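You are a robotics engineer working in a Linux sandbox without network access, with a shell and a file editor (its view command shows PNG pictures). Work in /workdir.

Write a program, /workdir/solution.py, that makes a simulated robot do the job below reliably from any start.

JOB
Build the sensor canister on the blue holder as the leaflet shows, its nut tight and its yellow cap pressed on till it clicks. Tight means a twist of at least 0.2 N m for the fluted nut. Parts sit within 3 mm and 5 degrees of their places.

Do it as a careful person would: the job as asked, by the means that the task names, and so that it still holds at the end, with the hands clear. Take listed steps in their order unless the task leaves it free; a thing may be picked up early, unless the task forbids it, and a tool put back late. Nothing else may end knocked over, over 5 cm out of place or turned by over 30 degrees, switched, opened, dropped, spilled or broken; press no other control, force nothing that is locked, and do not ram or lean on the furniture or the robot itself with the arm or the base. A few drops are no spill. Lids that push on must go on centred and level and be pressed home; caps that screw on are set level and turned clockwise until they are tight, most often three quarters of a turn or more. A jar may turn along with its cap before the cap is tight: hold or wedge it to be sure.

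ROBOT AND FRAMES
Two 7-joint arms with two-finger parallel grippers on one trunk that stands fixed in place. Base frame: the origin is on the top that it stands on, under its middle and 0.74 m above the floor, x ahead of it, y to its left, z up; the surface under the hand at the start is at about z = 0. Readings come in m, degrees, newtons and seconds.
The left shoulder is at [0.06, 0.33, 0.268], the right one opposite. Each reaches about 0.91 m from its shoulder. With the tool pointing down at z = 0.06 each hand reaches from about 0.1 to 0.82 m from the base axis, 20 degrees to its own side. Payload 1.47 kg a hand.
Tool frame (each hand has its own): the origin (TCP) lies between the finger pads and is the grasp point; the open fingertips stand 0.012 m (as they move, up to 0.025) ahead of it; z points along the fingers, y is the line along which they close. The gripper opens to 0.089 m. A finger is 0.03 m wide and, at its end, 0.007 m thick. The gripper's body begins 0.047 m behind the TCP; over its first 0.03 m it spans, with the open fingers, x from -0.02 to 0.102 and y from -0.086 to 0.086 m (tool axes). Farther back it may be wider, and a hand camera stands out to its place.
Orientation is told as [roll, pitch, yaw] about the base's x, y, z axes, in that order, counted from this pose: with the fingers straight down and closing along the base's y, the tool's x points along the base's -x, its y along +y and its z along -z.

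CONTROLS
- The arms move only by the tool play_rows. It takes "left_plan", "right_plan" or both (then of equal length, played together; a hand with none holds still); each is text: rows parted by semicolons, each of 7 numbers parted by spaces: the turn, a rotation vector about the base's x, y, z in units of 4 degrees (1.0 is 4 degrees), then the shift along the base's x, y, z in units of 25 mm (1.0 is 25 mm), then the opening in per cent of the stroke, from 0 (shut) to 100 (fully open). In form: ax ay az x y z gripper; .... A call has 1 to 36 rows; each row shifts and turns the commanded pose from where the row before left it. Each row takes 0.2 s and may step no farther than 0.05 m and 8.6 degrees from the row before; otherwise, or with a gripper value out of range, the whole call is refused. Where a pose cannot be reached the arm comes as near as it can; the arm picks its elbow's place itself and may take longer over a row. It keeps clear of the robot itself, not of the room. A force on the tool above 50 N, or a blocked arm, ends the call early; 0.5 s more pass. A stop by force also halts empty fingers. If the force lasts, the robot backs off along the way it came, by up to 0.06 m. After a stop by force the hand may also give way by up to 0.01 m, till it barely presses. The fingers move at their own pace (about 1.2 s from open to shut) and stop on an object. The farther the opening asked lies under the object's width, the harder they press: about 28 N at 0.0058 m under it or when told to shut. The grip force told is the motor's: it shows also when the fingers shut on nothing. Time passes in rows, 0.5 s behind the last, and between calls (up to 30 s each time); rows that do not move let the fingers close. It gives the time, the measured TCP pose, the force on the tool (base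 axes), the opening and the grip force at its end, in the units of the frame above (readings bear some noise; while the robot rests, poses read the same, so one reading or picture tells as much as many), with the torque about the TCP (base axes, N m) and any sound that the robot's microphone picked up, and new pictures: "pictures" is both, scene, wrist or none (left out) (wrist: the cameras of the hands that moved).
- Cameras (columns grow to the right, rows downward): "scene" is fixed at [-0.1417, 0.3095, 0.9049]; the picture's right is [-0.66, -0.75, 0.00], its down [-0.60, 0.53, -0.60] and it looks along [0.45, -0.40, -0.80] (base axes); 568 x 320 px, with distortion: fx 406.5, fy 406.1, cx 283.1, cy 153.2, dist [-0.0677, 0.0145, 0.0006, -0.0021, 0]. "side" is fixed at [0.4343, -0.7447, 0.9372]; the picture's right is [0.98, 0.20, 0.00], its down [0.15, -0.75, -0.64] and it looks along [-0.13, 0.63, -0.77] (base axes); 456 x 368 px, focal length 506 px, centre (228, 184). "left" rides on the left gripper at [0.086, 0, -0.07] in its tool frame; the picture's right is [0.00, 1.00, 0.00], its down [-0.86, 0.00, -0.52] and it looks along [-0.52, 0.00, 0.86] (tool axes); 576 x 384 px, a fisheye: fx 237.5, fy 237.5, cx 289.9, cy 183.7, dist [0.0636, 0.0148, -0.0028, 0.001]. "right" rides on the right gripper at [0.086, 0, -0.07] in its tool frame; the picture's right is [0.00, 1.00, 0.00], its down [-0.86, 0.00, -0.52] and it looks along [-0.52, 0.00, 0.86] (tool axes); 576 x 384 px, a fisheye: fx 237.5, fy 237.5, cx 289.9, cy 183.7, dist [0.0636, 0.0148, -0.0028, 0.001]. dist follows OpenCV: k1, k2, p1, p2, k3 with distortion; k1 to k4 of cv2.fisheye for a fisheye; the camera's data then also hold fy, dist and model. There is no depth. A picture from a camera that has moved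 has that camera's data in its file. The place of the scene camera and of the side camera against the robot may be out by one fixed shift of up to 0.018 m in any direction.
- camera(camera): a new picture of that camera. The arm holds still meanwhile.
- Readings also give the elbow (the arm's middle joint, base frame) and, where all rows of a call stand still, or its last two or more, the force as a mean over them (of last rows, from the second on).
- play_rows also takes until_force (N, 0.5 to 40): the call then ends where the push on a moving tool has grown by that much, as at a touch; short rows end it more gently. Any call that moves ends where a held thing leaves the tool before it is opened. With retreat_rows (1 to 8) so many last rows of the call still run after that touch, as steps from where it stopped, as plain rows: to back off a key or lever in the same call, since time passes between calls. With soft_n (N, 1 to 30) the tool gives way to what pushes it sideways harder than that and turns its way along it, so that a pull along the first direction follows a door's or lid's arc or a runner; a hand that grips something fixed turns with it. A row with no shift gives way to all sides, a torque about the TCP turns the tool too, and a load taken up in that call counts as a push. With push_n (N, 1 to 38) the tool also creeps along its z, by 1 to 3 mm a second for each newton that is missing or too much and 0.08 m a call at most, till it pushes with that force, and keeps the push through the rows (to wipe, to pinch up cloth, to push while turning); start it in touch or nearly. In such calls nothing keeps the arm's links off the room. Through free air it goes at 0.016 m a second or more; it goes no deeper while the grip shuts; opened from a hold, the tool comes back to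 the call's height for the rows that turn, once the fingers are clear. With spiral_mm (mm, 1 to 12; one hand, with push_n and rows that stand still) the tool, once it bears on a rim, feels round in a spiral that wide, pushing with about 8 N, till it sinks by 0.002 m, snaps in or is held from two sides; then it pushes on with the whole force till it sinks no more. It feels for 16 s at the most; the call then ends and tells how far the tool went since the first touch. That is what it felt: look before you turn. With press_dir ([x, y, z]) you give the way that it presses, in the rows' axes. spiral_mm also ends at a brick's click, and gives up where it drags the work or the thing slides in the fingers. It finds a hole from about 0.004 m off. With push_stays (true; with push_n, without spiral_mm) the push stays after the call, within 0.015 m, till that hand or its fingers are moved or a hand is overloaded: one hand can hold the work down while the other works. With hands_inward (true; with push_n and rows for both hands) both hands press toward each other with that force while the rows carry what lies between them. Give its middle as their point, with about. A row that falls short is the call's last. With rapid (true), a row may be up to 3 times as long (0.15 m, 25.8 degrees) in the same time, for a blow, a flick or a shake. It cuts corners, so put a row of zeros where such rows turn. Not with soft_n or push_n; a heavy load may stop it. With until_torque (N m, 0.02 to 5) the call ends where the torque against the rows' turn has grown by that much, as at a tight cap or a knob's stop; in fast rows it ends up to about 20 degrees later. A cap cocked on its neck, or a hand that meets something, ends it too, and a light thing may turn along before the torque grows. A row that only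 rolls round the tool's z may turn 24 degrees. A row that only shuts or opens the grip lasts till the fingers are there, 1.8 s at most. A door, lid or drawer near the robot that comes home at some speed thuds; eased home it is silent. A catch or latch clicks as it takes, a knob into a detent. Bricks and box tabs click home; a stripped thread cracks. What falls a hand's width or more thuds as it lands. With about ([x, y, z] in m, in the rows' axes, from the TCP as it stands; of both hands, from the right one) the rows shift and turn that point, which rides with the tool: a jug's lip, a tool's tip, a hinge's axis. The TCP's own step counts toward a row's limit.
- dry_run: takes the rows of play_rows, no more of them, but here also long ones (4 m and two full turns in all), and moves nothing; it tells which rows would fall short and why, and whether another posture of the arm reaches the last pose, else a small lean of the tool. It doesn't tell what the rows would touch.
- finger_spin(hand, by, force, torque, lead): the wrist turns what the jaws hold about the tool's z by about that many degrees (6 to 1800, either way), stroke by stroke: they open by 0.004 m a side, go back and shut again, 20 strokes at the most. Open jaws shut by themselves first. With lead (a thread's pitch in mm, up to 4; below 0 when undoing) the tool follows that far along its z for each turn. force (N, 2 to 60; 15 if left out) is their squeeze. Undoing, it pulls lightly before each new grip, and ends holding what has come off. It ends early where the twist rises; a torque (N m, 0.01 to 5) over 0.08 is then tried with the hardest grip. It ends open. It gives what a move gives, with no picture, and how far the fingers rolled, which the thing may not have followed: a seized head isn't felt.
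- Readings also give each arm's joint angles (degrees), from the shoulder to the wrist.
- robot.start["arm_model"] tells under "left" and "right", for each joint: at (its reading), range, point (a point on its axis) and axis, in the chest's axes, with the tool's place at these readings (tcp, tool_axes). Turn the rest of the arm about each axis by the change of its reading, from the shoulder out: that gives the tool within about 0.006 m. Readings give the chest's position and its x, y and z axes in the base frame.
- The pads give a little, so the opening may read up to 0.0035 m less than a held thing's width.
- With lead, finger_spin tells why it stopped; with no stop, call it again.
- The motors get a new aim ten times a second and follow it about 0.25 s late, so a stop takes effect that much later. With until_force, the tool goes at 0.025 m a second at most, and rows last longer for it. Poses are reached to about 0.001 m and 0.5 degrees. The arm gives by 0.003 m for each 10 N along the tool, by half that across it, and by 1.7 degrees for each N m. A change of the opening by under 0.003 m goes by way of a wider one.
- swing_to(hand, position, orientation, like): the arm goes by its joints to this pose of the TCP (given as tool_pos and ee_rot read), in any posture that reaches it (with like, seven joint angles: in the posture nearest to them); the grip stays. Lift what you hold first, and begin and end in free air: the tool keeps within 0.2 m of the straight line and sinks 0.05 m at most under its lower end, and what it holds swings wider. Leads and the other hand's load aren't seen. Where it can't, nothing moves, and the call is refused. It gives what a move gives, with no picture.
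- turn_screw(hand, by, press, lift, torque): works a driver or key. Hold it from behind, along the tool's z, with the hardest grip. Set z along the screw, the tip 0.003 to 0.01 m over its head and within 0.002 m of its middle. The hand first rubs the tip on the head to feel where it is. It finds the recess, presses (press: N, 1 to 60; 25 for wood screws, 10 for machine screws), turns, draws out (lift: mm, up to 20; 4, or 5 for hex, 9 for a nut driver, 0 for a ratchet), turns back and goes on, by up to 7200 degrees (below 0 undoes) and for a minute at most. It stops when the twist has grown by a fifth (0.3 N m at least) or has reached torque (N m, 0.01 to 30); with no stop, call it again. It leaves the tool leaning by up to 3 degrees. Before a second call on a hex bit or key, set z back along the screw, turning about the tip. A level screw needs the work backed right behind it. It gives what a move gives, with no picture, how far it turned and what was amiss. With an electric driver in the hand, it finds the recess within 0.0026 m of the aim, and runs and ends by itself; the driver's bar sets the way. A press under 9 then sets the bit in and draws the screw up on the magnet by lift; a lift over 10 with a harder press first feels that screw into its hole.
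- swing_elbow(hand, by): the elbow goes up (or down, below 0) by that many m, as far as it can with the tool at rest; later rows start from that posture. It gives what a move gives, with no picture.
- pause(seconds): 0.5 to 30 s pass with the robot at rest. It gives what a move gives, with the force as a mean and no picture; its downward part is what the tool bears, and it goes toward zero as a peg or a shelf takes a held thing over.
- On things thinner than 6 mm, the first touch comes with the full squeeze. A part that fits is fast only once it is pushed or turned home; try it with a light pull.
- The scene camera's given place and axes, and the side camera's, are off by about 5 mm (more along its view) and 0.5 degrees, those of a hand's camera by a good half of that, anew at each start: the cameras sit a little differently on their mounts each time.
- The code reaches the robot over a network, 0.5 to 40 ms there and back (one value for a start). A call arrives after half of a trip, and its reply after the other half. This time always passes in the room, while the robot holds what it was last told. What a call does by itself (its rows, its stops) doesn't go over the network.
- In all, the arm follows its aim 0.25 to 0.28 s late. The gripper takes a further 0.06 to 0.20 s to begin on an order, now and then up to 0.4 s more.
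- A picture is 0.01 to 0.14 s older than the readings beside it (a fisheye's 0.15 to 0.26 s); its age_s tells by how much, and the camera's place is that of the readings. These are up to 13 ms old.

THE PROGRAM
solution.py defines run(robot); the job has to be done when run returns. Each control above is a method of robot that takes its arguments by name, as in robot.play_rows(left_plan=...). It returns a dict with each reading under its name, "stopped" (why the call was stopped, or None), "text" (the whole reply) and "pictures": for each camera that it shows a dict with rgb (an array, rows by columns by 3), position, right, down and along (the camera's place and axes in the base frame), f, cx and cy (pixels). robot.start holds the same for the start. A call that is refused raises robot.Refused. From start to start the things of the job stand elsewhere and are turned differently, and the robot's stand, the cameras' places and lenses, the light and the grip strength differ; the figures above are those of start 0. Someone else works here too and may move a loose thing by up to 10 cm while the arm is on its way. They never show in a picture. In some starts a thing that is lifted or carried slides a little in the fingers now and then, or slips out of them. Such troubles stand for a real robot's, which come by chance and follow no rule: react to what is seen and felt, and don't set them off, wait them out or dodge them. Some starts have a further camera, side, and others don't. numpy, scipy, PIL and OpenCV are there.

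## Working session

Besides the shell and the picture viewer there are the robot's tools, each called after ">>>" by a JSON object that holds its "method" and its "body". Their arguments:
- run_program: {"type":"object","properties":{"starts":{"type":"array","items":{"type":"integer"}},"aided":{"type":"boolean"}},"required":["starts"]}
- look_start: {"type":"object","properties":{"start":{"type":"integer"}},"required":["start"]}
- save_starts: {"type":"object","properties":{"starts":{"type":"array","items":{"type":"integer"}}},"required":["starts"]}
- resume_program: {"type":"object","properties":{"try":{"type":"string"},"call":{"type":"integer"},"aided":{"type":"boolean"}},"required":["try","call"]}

Start 0 reads:
t: 0.0
left_tool_pos: [0.4618, 0.0328, 0.3393]
left_ee_rot: [0.0, 0.0, 0.0]
left_force: [-0.1, -0.3, 0.6]
left_torque: [0.01, 0.0, -0.01]
left_finger_gap: 0.0889
left_finger_force: 0.0
left_joint angles: [27.7, 4.2, 9.2, 93.7, -0.7, 82.1, -143.0]
left_elbow: [0.1187, 0.2882, 0.555]
right_tool_pos: [0.2723, -0.6698, 0.2534]
right_ee_rot: [0.0, 0.0, 0.0]
right_force: [-0.3, -0.6, 0.1]
right_torque: [-0.04, 0.01, -0.01]
right_finger_gap: 0.0887
right_finger_force: 0.0
right_joint angles: [-68.6, -14.4, 9.7, 127.5, 2.6, 66.7, 119.7]
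right_elbow: [0.0614, -0.3024, 0.5644]
chest position: [0.0001, 0.0001, 0.2681]
chest axes: [[1.0, 0.0, 0.0], [0.0, 1.0, 0.0], [0.0, 0.0, 1.0]]
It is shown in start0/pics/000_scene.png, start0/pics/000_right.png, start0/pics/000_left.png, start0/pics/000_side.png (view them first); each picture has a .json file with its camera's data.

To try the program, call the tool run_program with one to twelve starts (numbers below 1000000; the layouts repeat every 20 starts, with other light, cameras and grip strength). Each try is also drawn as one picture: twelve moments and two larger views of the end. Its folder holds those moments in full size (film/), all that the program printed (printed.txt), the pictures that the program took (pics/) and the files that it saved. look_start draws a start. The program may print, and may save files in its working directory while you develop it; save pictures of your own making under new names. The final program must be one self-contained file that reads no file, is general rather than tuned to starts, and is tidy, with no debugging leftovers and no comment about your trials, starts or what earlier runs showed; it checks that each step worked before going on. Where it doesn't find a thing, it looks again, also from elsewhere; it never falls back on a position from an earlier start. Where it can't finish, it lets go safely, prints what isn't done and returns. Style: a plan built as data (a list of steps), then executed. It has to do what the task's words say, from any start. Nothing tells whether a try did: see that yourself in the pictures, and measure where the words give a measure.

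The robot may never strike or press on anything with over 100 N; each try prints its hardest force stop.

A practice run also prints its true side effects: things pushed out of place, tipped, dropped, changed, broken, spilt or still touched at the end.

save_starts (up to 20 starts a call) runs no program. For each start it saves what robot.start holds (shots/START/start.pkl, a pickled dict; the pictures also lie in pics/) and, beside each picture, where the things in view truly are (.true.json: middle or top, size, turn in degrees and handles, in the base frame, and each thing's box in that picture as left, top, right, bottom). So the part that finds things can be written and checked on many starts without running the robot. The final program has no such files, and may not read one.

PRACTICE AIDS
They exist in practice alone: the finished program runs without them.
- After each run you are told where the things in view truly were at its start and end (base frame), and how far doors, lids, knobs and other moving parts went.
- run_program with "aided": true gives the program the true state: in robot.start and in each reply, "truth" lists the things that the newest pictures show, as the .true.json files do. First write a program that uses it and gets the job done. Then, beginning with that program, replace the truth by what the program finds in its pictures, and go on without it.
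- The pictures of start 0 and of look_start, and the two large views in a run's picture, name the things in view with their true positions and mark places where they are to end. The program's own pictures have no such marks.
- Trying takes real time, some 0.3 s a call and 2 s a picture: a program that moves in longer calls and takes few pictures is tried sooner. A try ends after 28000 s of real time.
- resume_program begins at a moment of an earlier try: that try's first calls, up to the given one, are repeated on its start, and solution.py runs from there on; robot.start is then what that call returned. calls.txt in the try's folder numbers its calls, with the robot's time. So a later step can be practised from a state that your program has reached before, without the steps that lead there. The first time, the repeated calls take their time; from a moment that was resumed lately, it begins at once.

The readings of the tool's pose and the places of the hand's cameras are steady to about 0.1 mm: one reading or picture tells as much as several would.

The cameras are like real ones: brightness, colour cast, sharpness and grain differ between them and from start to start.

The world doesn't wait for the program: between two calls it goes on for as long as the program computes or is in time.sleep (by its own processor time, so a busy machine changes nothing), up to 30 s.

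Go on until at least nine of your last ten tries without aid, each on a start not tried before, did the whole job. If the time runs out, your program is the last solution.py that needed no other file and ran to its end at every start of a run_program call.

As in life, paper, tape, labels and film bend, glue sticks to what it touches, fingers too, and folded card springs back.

```bash
cd /workdir; ls -laR . | head -50; cat start0/pics/*.json; nproc; free -g; python3 -c "import cv2, scipy, numpy; print(cv2.__version__, scipy.__version__, numpy.__version__)"; pip list 2>/dev/null
```

```text
.:
total 16
drwxr-xr-x  4 agent agent 4096 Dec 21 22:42 .
drwxr-xr-x 22 root  root  4096 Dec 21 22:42 ..
drwxr-xr-x  2 agent agent 4096 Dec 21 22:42 pics
drwxr-xr-x  3 agent agent 4096 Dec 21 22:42 start0

./pics:
total 8
drwxr-xr-x 2 agent agent 4096 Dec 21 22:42 .
drwxr-xr-x 4 agent agent 4096 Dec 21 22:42 ..

./start0:
total 12
drwxr-xr-x 3 agent agent 4096 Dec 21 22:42 .
drwxr-xr-x 4 agent agent 4096 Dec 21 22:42 ..
drwxr-xr-x 2 agent agent 4096 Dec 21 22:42 pics

./start0/pics:
total 1060
drwxr-xr-x 2 agent agent   4096 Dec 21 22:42 .
drwxr-xr-x 3 agent agent   4096 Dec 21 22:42 ..
-rw-r--r-- 1 agent agent    270 Jan  1  1970 000_left.json
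-rw-r--r-- 1 agent agent 290151 Jan  1  1970 000_left.png
-rw-r--r-- 1 agent agent    268 Jan  1  1970 000_right.json
-rw-r--r-- 1 agent agent 279726 Jan  1  1970 000_right.png
-rw-r--r-- 1 agent agent    279 Jan  1  1970 000_scene.json
-rw-r--r-- 1 agent agent 245535 Jan  1  1970 000_scene.png
-rw-r--r-- 1 agent agent    197 Jan  1  1970 000_side.json
-rw-r--r-- 1 agent agent 239483 Jan  1  1970 000_side.png
{"position": [0.3747, 0.0322, 0.4091], "right": [-0.0006, 1.0, 0.0003], "down": [0.8555, 0.0003, 0.5178], "along": [0.5178, 0.0006, -0.8555], "f": 237.5, "cx": 289.9, "cy": 183.7, "fy": 237.5, "dist": [0.0636, 0.0148, -0.0028, 0.001], "model": "fisheye", "age_s": 0.174}{"position": [0.1859, -0.6699, 0.3232], "right": [-0.0003, 1.0, 0.0004], "down": [0.8555, 0.0, 0.5178], "along": [0.5178, 0.0005, -0.8555], "f": 237.5, "cx": 289.9, "cy": 183.7, "fy": 237.5, "dist": [0.0636, 0.0148, -0.0028, 0.001], "model": "fisheye", "age_s": 0.188}{"position": [-0.1417, 0.3095, 0.9049], "right": [-0.6606, -0.7507, 0.0], "down": [-0.6015, 0.5293, -0.5984], "along": [0.4492, -0.3953, -0.8012], "f": 406.5, "cx": 283.1, "cy": 153.2, "fy": 406.1, "dist": [-0.0677, 0.0145, 0.0006, -0.0021, 0], "model": "radial", "age_s": 0.094}{"position": [0.4343, -0.7447, 0.9372], "right": [0.9795, 0.2012, 0.0], "down": [0.1548, -0.7533, -0.6392], "along": [-0.1286, 0.6261, -0.769], "f": 505.5, "cx": 228.0, "cy": 184.0, "age_s": 0.069}2
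               total        used        free      shared  buff/cache   available
Mem:               3           0           3           0           0           3
Swap:              0           0           0
4.12.0 1.16.1 2.3.5
```

View /workdir/start0/pics/000_scene.png

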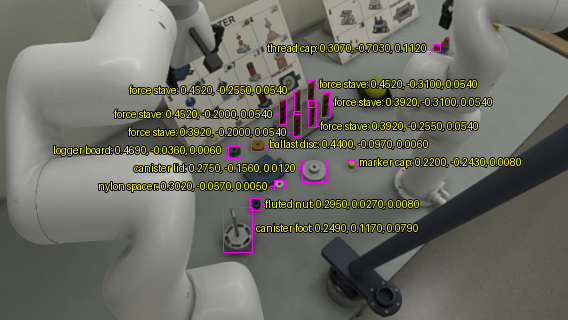

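View /workdir/start0/pics/000_right.png

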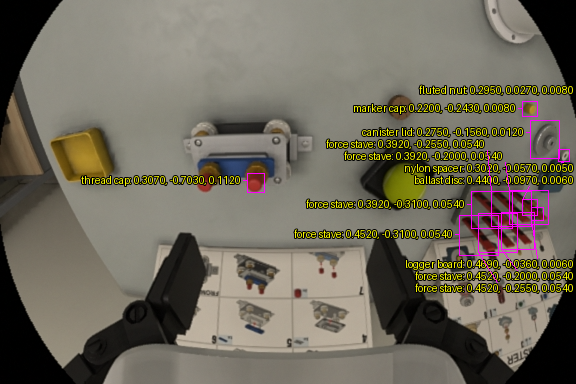

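View /workdir/start0/pics/000_left.png

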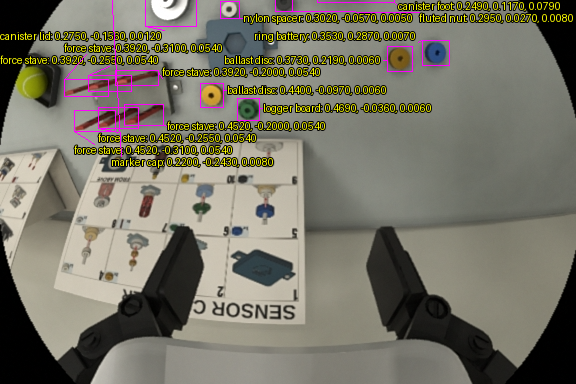

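View /workdir/start0/pics/000_side.png

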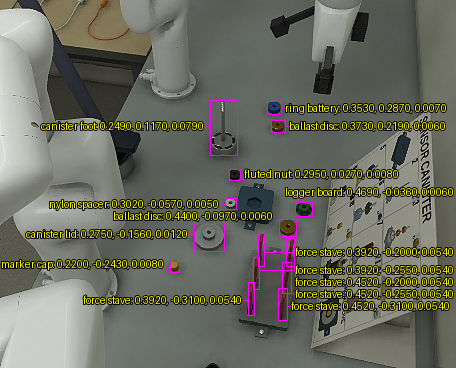

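>>> {"method": "save_starts", "body": {"starts": [0,1,2,3,4,5,6,7,8,9,10,11,12,13,14,15,16,17,18,19]}}

```text
shots/0: start.pkl, pics/000_scene.true.json, pics/000_right.true.json, pics/000_left.true.json, pics/000_side.true.json
shots/1: start.pkl, pics/000_scene.true.json, pics/000_right.true.json, pics/000_left.true.json, pics/000_side.true.json
shots/2: start.pkl, pics/000_scene.true.json, pics/000_right.true.json, pics/000_left.true.json, pics/000_side.true.json
shots/3: start.pkl, pics/000_scene.true.json, pics/000_right.true.json, pics/000_left.true.json, pics/000_side.true.json
shots/4: start.pkl, pics/000_scene.true.json, pics/000_right.true.json, pics/000_left.true.json, pics/000_side.true.json
shots/5: start.pkl, pics/000_scene.true.json, pics/000_right.true.json, pics/000_left.true.json, pics/000_side.true.json
shots/6: start.pkl, pics/000_scene.true.json, pics/000_right.true.json, pics/000_left.true.json, pics/000_side.true.json
shots/7: start.pkl, pics/000_scene.true.json, pics/000_right.true.json, pics/000_left.true.json, pics/000_side.true.json
shots/8: start.pkl, pics/000_scene.true.json, pics/000_right.true.json, pics/000_left.true.json, pics/000_side.true.json
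shots/9: start.pkl, pics/000_scene.true.json, pics/000_right.true.json, pics/000_left.true.json, pics/000_side.true.json
shots/10: start.pkl, pics/000_scene.true.json, pics/000_right.true.json, pics/000_left.true.json, pics/000_side.true.json
shots/11: start.pkl, pics/000_scene.true.json, pics/000_right.true.json, pics/000_left.true.json, pics/000_side.true.json
shots/12: start.pkl, pics/000_scene.true.json, pics/000_right.true.json, pics/000_left.true.json, pics/000_side.true.json
shots/13: start.pkl, pics/000_scene.true.json, pics/000_right.true.json, pics/000_left.true.json, pics/000_side.true.json
shots/14: start.pkl, pics/000_scene.true.json, pics/000_right.true.json, pics/000_left.true.json, pics/000_side.true.json
shots/15: start.pkl, pics/000_scene.true.json, pics/000_right.true.json, pics/000_left.true.json, pics/000_side.true.json
shots/16: start.pkl, pics/000_scene.true.json, pics/000_right.true.json, pics/000_left.true.json, pics/000_side.true.json
shots/17: start.pkl, pics/000_scene.true.json, pics/000_right.true.json, pics/000_left.true.json, pics/000_side.true.json
shots/18: start.pkl, pics/000_scene.true.json, pics/000_right.true.json, pics/000_left.true.json, pics/000_side.true.json
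shots/19: start.pkl, pics/000_scene.true.json, pics/000_right.true.json, pics/000_left.true.json, pics/000_side.true.json
```

```bash
cd /workdir; ls shots/0 shots/0/pics; cat shots/0/pics/000_side.true.json; python3 -c "
import pickle
s=pickle.load(open('shots/0/start.pkl','rb'))
for k,v in s.items():
    if k=='pictures':
        for c,p in v.items(): print(c,{a:(b if a!='rgb' else b.shape) for a,b in p.items()})
    else: print(k,v)
"
```

```text
shots/0:
pics
start.pkl

shots/0/pics:
000_left.json
000_left.png
000_left.true.json
000_right.json
000_right.png
000_right.true.json
000_scene.json
000_scene.png
000_scene.true.json
000_side.json
000_side.png
000_side.true.json
{"time_s": 0.0, "things": [{"name": "canister foot", "centre": [0.249, 0.117, 0.079], "size": [0.066, 0.066, 0.157], "yaw": -76.0, "tilt": 0, "foot_top_z": [0.0, 0.157], "box": [210, 100, 237, 155]}, {"name": "ballast disc", "centre": [0.44, -0.097, 0.006], "size": [0.036, 0.036, 0.012], "yaw": -13.0, "tilt": 0, "foot_top_z": [0.0, 0.012], "box": [279, 219, 296, 236]}, {"name": "ballast disc", "centre": [0.373, 0.219, 0.006], "size": [0.036, 0.036, 0.012], "yaw": 161.0, "tilt": 0, "foot_top_z": [0.0, 0.012], "box": [271, 120, 285, 132]}, {"name": "nylon spacer", "centre": [0.302, -0.057, 0.005], "size": [0.024, 0.024, 0.01], "yaw": 74.0, "tilt": 0, "foot_top_z": [0.0, 0.01], "box": [225, 198, 236, 209]}, {"name": "ring battery", "centre": [0.353, 0.287, 0.007], "size": [0.036, 0.036, 0.014], "yaw": 125.0, "tilt": 0, "foot_top_z": [0.0, 0.014], "box": [267, 101, 281, 114]}, {"name": "logger board", "centre": [0.469, -0.036, 0.006], "size": [0.038, 0.038, 0.012], "yaw": 18.0, "tilt": 0, "foot_top_z": [0.0, 0.012], "box": [295, 202, 312, 216]}, {"name": "force stave", "centre": [0.392, -0.2, 0.054], "size":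 [0.021, 0.007, 0.1], "yaw": -90.0, "tilt": 0, "foot_top_z": [0.004, 0.104], "box": [258, 233, 264, 266]}, {"name": "force stave", "centre": [0.392, -0.255, 0.054], "size": [0.021, 0.007, 0.1], "yaw": -90.0, "tilt": 0, "foot_top_z": [0.004, 0.104], "box": [253, 257, 259, 289]}, {"name": "force stave", "centre": [0.392, -0.31, 0.054], "size": [0.021, 0.007, 0.1], "yaw": -90.0, "tilt": 0, "foot_top_z": [0.004, 0.104], "box": [248, 282, 254, 315]}, {"name": "force stave", "centre": [0.452, -0.2, 0.054], "size": [0.021, 0.007, 0.1], "yaw": -90.0, "tilt": 0, "foot_top_z": [0.004, 0.104], "box": [286, 238, 294, 266]}, {"name": "force stave", "centre": [0.452, -0.255, 0.054], "size": [0.021, 0.007, 0.1], "yaw": -90.0, "tilt": 0, "foot_top_z": [0.004, 0.104], "box": [282, 262, 291, 293]}, {"name": "force stave", "centre": [0.452, -0.31, 0.054], "size": [0.021, 0.007, 0.1], "yaw": -90.0, "tilt": 0, "foot_top_z": [0.004, 0.104], "box": [278, 288, 287, 320]}, {"name": "canister lid", "centre": [0.275, -0.156, 0.012], "size": [0.066, 0.066, 0.023], "yaw": 41.0, "tilt": 0, "foot_top_z": [0.0, 0.023], "box": [194, 223, 224, 251]}, {"name": "fluted nut", "centre": [0.295, 0.027, 0.008], "size": [0.026, 0.026, 0.016], "yaw": 121.0, "tilt": 0, "foot_top_z": [0.0, 0.016], "box": [229, 169, 240, 180]}, {"name": "marker cap", "centre": [0.22, -0.243, 0.008], "size": [0.018, 0.018, 0.016], "yaw": -171.0, "tilt": 0, "foot_top_z": [0.0, 0.016], "box": [170, 261, 179, 272]}, {"name": "thread cap", "centre": [0.307, -0.703, 0.112], "size": [0.016, 0.016, 0.016], "yaw": -90.0, "tilt": 0, "foot_top_z": [0.104, 0.12]}]}stopped None
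text t: 0.0
left_tool_pos: [0.4618, 0.0328, 0.3393]
left_ee_rot: [0.0, 0.0, 0.0]
left_force: [-0.1, -0.3, 0.6]
left_torque: [0.01, 0.0, -0.01]
left_finger_gap: 0.0889
left_finger_force: 0.0
left_joint angles: [27.7, 4.2, 9.2, 93.7, -0.7, 82.1, -143.0]
left_elbow: [0.1187, 0.2882, 0.555]
right_tool_pos: [0.2723, -0.6698, 0.2534]
right_ee_rot: [0.0, 0.0, 0.0]
right_force: [-0.3, -0.6, 0.1]
right_torque: [-0.04, 0.01, -0.01]
right_finger_gap: 0.0887
right_finger_force: 0.0
right_joint angles: [-68.6, -14.4, 9.7, 127.5, 2.6, 66.7, 119.7]
right_elbow: [0.0614, -0.3024, 0.5644]
chest position: [0.0001, 0.0001, 0.2681]
chest axes: [[1.0, 0.0, 0.0], [0.0, 1.0, 0.0], [0.0, 0.0, 1.0]]
t 0.0
left_tool_pos [0.4618, 0.0328, 0.3393]
left_ee_rot [0.0, 0.0, 0.0]
left_force [-0.1, -0.3, 0.6]
left_torque [0.01, 0.0, -0.01]
left_finger_gap 0.0889
left_finger_force 0.0
left_joint angles [27.7, 4.2, 9.2, 93.7, -0.7, 82.1, -143.0]
left_elbow [0.1187, 0.2882, 0.555]
right_tool_pos [0.2723, -0.6698, 0.2534]
right_ee_rot [0.0, 0.0, 0.0]
right_force [-0.3, -0.6, 0.1]
right_torque [-0.04, 0.01, -0.01]
right_finger_gap 0.0887
right_finger_force 0.0
right_joint angles [-68.6, -14.4, 9.7, 127.5, 2.6, 66.7, 119.7]
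right_elbow [0.0614, -0.3024, 0.5644]
chest position [0.0001, 0.0001, 0.2681]
chest axes [[1.0, 0.0, 0.0], [0.0, 1.0, 0.0], [0.0, 0.0, 1.0]]
scene {'position': array([-0.1417,  0.3095,  0.9049]), 'right': array([-0.6606, -0.7507,  0.    ]), 'down': array([-0.6015,  0.5293, -0.5984]), 'along': array([ 0.4492, -0.3953, -0.8012]), 'f': 406.5, 'cx': 283.1, 'cy': 153.2, 'fy': 406.1, 'dist': array([-0.0677,  0.0145,  0.0006, -0.0021,  0.    ]), 'model': 'radial', 'age_s': 0.094, 'rgb': (320, 568, 3)}
right {'position': array([ 0.1859, -0.6699,  0.3232]), 'right': array([-3.e-04,  1.e+00,  4.e-04]), 'down': array([0.8555, 0.    , 0.5178]), 'along': array([ 5.178e-01,  5.000e-04, -8.555e-01]), 'f': 237.5, 'cx': 289.9, 'cy': 183.7, 'fy': 237.5, 'dist': array([ 0.0636,  0.0148, -0.0028,  0.001 ]), 'model': 'fisheye', 'age_s': 0.188, 'rgb': (384, 576, 3)}
left {'position': array([0.3747, 0.0322, 0.4091]), 'right': array([-6.e-04,  1.e+00,  3.e-04]), 'down': array([8.555e-01, 3.000e-04, 5.178e-01]), 'along': array([ 5.178e-01,  6.000e-04, -8.555e-01]), 'f': 237.5, 'cx': 289.9, 'cy': 183.7, 'fy': 237.5, 'dist': array([ 0.0636,  0.0148, -0.0028,  0.001 ]), 'model': 'fisheye', 'age_s': 0.174, 'rgb': (384, 576, 3)}
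side {'position': array([ 0.4343, -0.7447,  0.9372]), 'right': array([0.9795, 0.2012, 0.    ]), 'down': array([ 0.1548, -0.7533, -0.6392]), 'along': array([-0.1286,  0.6261, -0.769 ]), 'f': 505.5, 'cx': 228.0, 'cy': 184.0, 'age_s': 0.069, 'rgb': (368, 456, 3)}
arm_model {'left': {'at': [27.7, 4.22, 9.23, 93.74, -0.68, 82.09, -143.0], 'range': [[-175.0, 175.0], [-116.0, 118.0], [-175.0, 175.0], [-3.0, 181.0], [-175.0, 175.0], [-95.0, 178.0], [-175.0, 175.0]], 'point': [[0.06, 0.33, 0.0], [0.06, 0.33, 0.0], [0.0791, 0.32, 0.2922], [0.1209, 0.2885, 0.2884], [0.4009, 0.0786, 0.3181], [0.4009, 0.0786, 0.3181], [0.4616, 0.0329, 0.2211]], 'axis': [[0.0, 0.0, -1.0], [0.4649, 0.8854, 0.0], [-0.0652, 0.0342, -0.9973], [0.6005, 0.7995, -0.0118], [-0.791, 0.5962, 0.1376], [0.6019, 0.7986, -0.0001], [0.0001, 0.0, 1.0]], 'slides': [False, False, False, False, False, False, False], 'tcp': [0.4616, 0.0329, 0.0713], 'tool_axes': [[-1.0, 0.0, 0.0001], [0.0, 1.0, 0.0], [-0.0001, 0.0, -1.0]]}, 'right': {'at': [-68.62, -14.36, 9.69, 127.48, 2.61, 66.7, 119.74], 'range': [[-175.0, 175.0], [-116.0, 118.0], [-175.0, 175.0], [-3.0, 181.0], [-175.0, 175.0], [-95.0, 178.0], [-175.0, 175.0]], 'point': [[0.06, -0.33, 0.0], [0.06, -0.33, 0.0], [0.0335, -0.2624, 0.2839], [0.06, -0.3058, 0.2967], [0.2343, -0.6038, 0.2323], [0.2343, -0.6038, 0.2323], [0.272, -0.6698, 0.1353]], 'axis': [[0.0, 0.0, 1.0], [0.9312, 0.3645, 0.0], [-0.0904, 0.2309, 0.9688], [0.8585, 0.5112, -0.0417], [0.4556, -0.7975, -0.3956], [0.8683, 0.496, 0.0], [0.0, 0.0, -1.0]], 'slides': [False, False, False, False, False, False, False], 'tcp': [0.272, -0.6698, -0.0145], 'tool_axes': [[-1.0, 0.0, 0.0], [0.0, 1.0, 0.0], [0.0, 0.0, -1.0]]}}
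```

```bash
cd /workdir; mkdir -p tmp; cat > tmp/a.py <<'E'
import pickle, json, numpy as np, cv2
for n in range(20):
    s=pickle.load(open(f'shots/{n}/start.pkl','rb'))
    print(n, list(s['pictures']), s['left_tool_pos'], s['left_ee_rot'], s['right_tool_pos'], s['right_ee_rot'], s['chest position'], s['pictures']['scene']['position'])
    th={}
    for c in s['pictures']:
        for t in json.load(open(f'shots/{n}/pics/000_{c}.true.json'))['things']:
            th[(t['name'],tuple(t['centre']))]=t
    for k in sorted(th): print('   ',k[0],k[1],th[k]['yaw'], th[k]['size'] if n<3 else '')
E
python3 tmp/a.py | head -130
cat > tmp/b.py <<'E'
import pickle, numpy as np, cv2
for c in ['scene','left']:
  for g in range(0,20,10):
    ims=[pickle.load(open(f'shots/{n}/start.pkl','rb'))['pictures'][c]['rgb'] for n in range(g,g+10)]
    ims+= [ims[0]*0]*2
    M=np.vstack([np.hstack(ims[i:i+3]) for i in range(0,12,3)])
    cv2.imwrite(f'tmp/all_{c}_{g}.png',M[...,::-1])
E
python3 tmp/b.py
```

```text
0 ['scene', 'right', 'left', 'side'] [0.4618, 0.0328, 0.3393] [0.0, 0.0, 0.0] [0.2723, -0.6698, 0.2534] [0.0, 0.0, 0.0] [0.0001, 0.0001, 0.2681] [-0.1417  0.3095  0.9049]
    ballast disc (0.373, 0.219, 0.006) 161.0 [0.036, 0.036, 0.012]
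    ballast disc (0.44, -0.097, 0.006) -13.0 [0.036, 0.036, 0.012]
    canister foot (0.249, 0.117, 0.079) -76.0 [0.066, 0.066, 0.157]
    canister lid (0.275, -0.156, 0.012) 41.0 [0.066, 0.066, 0.023]
    fluted nut (0.295, 0.027, 0.008) 121.0 [0.026, 0.026, 0.016]
    force stave (0.392, -0.31, 0.054) -90.0 [0.021, 0.007, 0.1]
    force stave (0.392, -0.255, 0.054) -90.0 [0.021, 0.007, 0.1]
    force stave (0.392, -0.2, 0.054) -90.0 [0.021, 0.007, 0.1]
    force stave (0.452, -0.31, 0.054) -90.0 [0.021, 0.007, 0.1]
    force stave (0.452, -0.255, 0.054) -90.0 [0.021, 0.007, 0.1]
    force stave (0.452, -0.2, 0.054) -90.0 [0.021, 0.007, 0.1]
    logger board (0.469, -0.036, 0.006) 18.0 [0.038, 0.038, 0.012]
    marker cap (0.22, -0.243, 0.008) -171.0 [0.018, 0.018, 0.016]
    nylon spacer (0.302, -0.057, 0.005) 74.0 [0.024, 0.024, 0.01]
    ring battery (0.353, 0.287, 0.007) 125.0 [0.036, 0.036, 0.014]
    thread cap (0.307, -0.703, 0.112) -90.0 [0.016, 0.016, 0.016]
1 ['scene', 'right', 'left', 'side'] [0.3868, 0.0596, 0.3365] [-0.1, -0.1, -0.1] [0.4483, -0.3314, 0.283] [0.0, 0.0, -0.1] [0.0001, 0.0, 0.268] [0.1767 0.5827 0.6937]
    ballast disc (0.414, 0.051, 0.006) -145.0 [0.036, 0.036, 0.012]
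    ballast disc (0.418, 0.145, 0.006) -162.0 [0.036, 0.036, 0.012]
    canister foot (0.223, 0.166, 0.079) -102.0 [0.066, 0.066, 0.157]
    canister lid (0.288, -0.308, 0.012) 151.0 [0.066, 0.066, 0.023]
    fluted nut (0.208, -0.33, 0.008) 18.0 [0.026, 0.026, 0.016]
    force stave (0.392, -0.26, 0.054) -90.0 [0.021, 0.007, 0.1]
    force stave (0.392, -0.205, 0.054) -90.0 [0.021, 0.007, 0.1]
    force stave (0.392, -0.15, 0.054) -90.0 [0.021, 0.007, 0.1]
    force stave (0.452, -0.26, 0.054) -90.0 [0.021, 0.007, 0.1]
    force stave (0.452, -0.205, 0.054) -90.0 [0.021, 0.007, 0.1]
    force stave (0.452, -0.15, 0.054) -90.0 [0.021, 0.007, 0.1]
    logger board (0.273, -0.03, 0.006) 29.0 [0.038, 0.038, 0.012]
    marker cap (0.232, -0.217, 0.008) 7.0 [0.018, 0.018, 0.016]
    nylon spacer (0.249, 0.041, 0.005) -154.0 [0.024, 0.024, 0.01]
    ring battery (0.307, 0.169, 0.007) -68.0 [0.036, 0.036, 0.014]
    tennis ball (0.35, -0.439, 0.037) -75.0 [0.066, 0.066, 0.066]
2 ['scene', 'right', 'left', 'side'] [0.3879, -0.0533, 0.3295] [0.0, 0.0, 0.0] [0.357, -0.532, 0.342] [0.0, 0.0, -0.1] [0.0001, -0.0002, 0.2679] [-0.0153 -0.7585  0.831 ]
    ballast disc (0.291, 0.215, 0.006) -37.0 [0.036, 0.036, 0.012]
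    ballast disc (0.364, 0.076, 0.006) 13.0 [0.036, 0.036, 0.012]
    canister foot (0.209, -0.03, 0.079) -70.0 [0.066, 0.066, 0.157]
    canister lid (0.229, -0.415, 0.012) 28.0 [0.066, 0.066, 0.023]
    fluted nut (0.209, -0.225, 0.008) 119.0 [0.026, 0.026, 0.016]
    force stave (0.342, -0.36, 0.054) -90.0 [0.021, 0.007, 0.1]
    force stave (0.342, -0.305, 0.054) -90.0 [0.021, 0.007, 0.1]
    force stave (0.342, -0.25, 0.054) -90.0 [0.021, 0.007, 0.1]
    force stave (0.402, -0.36, 0.054) -90.0 [0.021, 0.007, 0.1]
    force stave (0.402, -0.305, 0.054) -90.0 [0.021, 0.007, 0.1]
    force stave (0.402, -0.25, 0.054) -90.0 [0.021, 0.007, 0.1]
    leaflet (0.574, -0.095, 0.133) -89.0 [0.42, 0.193, 0.265]
    logger board (0.372, -0.073, 0.006) 118.0 [0.038, 0.038, 0.012]
    marker cap (0.427, -0.161, 0.008) -110.0 [0.018, 0.018, 0.016]
    nylon spacer (0.183, 0.127, 0.005) -40.0 [0.024, 0.024, 0.01]
    ring battery (0.532, 0.192, 0.007) -3.0 [0.036, 0.036, 0.014]
3 ['scene', 'right', 'left', 'side'] [0.5017, 0.0073, 0.2988] [0.0, 0.0, 0.0] [0.441, -0.4647, 0.2567] [0.0, 0.0, 0.0] [0.0001, -0.0001, 0.2679] [0.405  0.5703 0.7813]
    ballast disc (0.279, 0.15, 0.006) 150.0 
    ballast disc (0.417, 0.0, 0.006) 49.0 
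    canister foot (0.415, 0.118, 0.079) -159.0 
    canister lid (0.272, -0.394, 0.012) 141.0 
    fluted nut (0.085, -0.22, 0.008) -43.0 
    force stave (0.392, -0.31, 0.054) -90.0 
    force stave (0.392, -0.255, 0.054) -90.0 
    force stave (0.392, -0.2, 0.054) -90.0 
    force stave (0.452, -0.31, 0.054) -90.0 
    force stave (0.452, -0.255, 0.054) -90.0 
    force stave (0.452, -0.2, 0.054) -90.0 
    logger board (0.181, 0.033, 0.006) -18.0 
    marker cap (0.192, -0.207, 0.008) -42.0 
    nylon spacer (0.419, -0.114, 0.005) 36.0 
    ring battery (0.349, 0.324, 0.007) -32.0 
    tennis ball (0.503, -0.421, 0.037) -82.0 
4 ['scene', 'right', 'left', 'side'] [0.4516, 0.2157, 0.2534] [0.0, 0.0, 0.0] [0.4163, -0.2026, 0.3011] [0.0, -0.1, -0.1] [-0.0001, -0.0001, 0.2683] [-0.0806 -0.3701  0.8004]
    ballast disc (0.094, 0.117, 0.006) 170.0 
    ballast disc (0.367, 0.068, 0.006) -42.0 
    canister foot (0.384, 0.285, 0.079) -74.0 
    canister lid (0.436, -0.05, 0.012) 66.0 
    fluted nut (0.342, -0.158, 0.008) 136.0 
    force stave (0.392, -0.31, 0.054) -90.0 
    force stave (0.392, -0.255, 0.054) -90.0 
    force stave (0.392, -0.2, 0.054) -90.0 
    force stave (0.452, -0.31, 0.054) -90.0 
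    force stave (0.452, -0.255, 0.054) -90.0 
    force stave (0.452, -0.2, 0.054) -90.0 
    leaflet (0.619, -0.111, 0.133) -91.0 
    logger board (0.22, 0.021, 0.006) 33.0 
    marker cap (0.324, -0.342, 0.008) 147.0 
    nylon spacer (0.357, 0.134, 0.005) 160.0 
    ring battery (0.26, -0.077, 0.007) -148.0 
5 ['scene', 'right', 'left', 'side'] [0.3871, -0.059, 0.3284] [0.0, 0.0, 0.0] [0.4474, -0.4841, 0.3234] [0.0, 0.0, 0.0] [-0.0001, -0.0001, 0.2681] [ 0.3667 -1.3512  0.8735]
    ballast disc (0.192, -0.015, 0.006) -54.0 
    ballast disc (0.285, -0.325, 0.006) 136.0 
    canister foot (0.11, -0.201, 0.079) 115.0 
    canister lid (0.493, -0.585, 0.012) -96.0 
    fluted nut (0.405, -0.297, 0.008) -58.0 
    force stave (0.56, -0.288, 0.054) -45.0 
    force stave (0.599, -0.327, 0.054) -45.0 
    force stave (0.602, -0.246, 0.054) -45.0 
    force stave (0.638, -0.366, 0.054) -45.0 
    force stave (0.641, -0.285, 0.054) -45.0 
    force stave (0.68, -0.324, 0.054) -45.0 
    leaflet (0.626, -0.01, 0.133) -45.0 
    logger board (0.275, -0.042, 0.006) -5.0 
    marker cap (0.506, -0.206, 0.008) -74.0 
    nylon spacer (0.247, 0.104, 0.005) -107.0 
    ring battery (0.484, -0.315, 0.007) 90.0 
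6 ['scene', 'right', 'left', 'side'] [0.3986, 0.2348, 0.3134] [0.0, 0.0, -0.1] [0.434, -0.1603, 0.3021] [0.0, 0.0, 0.0] [0.0001, 0.0, 0.268] [ 0.333  -0.675   0.6968]
    ballast disc (0.292, 0.135, 0.006) 84.0 
    ballast disc (0.437, 0.003, 0.006) -79.0 
    canister foot (0.206, 0.297, 0.079) 122.0 
    canister lid (0.147, 0.001, 0.012) 95.0 
    fluted nut (0.229, -0.082, 0.008) 126.0 
    force stave (0.392, -0.26, 0.054) -90.0 
    force stave (0.392, -0.205, 0.054) -90.0 
    force stave (0.392, -0.15, 0.054) -90.0 
    force stave (0.452, -0.26, 0.054) -90.0 
    force stave (0.452, -0.205, 0.054) -90.0 
    force stave (0.452, -0.15, 0.054) -90.0 
    leaflet (0.599, -0.057, 0.133) -87.0 
    logger board (0.254, 0.047, 0.006) 65.0 
    marker cap (0.461, -0.317, 0.008) 95.0 
    nylon spacer (0.395, 0.097, 0.005) 35.0 
    ring battery (0.445, -0.067, 0.007) 179.0 
7 ['scene', 'right', 'left', 'side'] [0.4624, -0.0189, 0.2935] [0.0, 0.0, 0.0] [0.4122, -0.4753, 0.3427] [0.0, 0.0, 0.0] [-0.0001, 0.0002, 0.2682] [ 0.7219 -1.1398  0.7716]
    ballast disc (0.292, -0.118, 0.006) 80.0 
    ballast disc (0.364, -0.296, 0.006) -177.0 
    canister foot (0.46, -0.134, 0.079) 178.0 
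    canister lid (0.468, -0.479, 0.012) 54.0 
    fluted nut (0.483, -0.319, 0.008) -108.0 
    force stave (0.56, -0.288, 0.054) -45.0 
    force stave (0.599, -0.327, 0.054) -45.0 
    force stave (0.602, -0.246, 0.054) -45.0 
    force stave (0.638, -0.366, 0.054) -45.0 
    force stave (0.641, -0.285, 0.054) -45.0 Traceback (most recent call last):
  File "/workdir/tmp/a.py", line 4, in <module>
    print(n, list(s['pictures']), s['left_tool_pos'], s['left_ee_rot'], s['right_tool_pos'], s['right_ee_rot'], s['chest position'], s['pictures']['scene']['position'])
    ~~~~~^^^^^^^^^^^^^^^^^^^^^^^^^^^^^^^^^^^^^^^^^^^^^^^^^^^^^^^^^^^^^^^^^^^^^^^^^^^^^^^^^^^^^^^^^^^^^^^^^^^^^^^^^^^^^^^^^^^^^^^^^^^^^^^^^^^^^^^^^^^^^^^^^^^^^^^^^^^^^^^
BrokenPipeError: [Errno 32] Broken pipe
```

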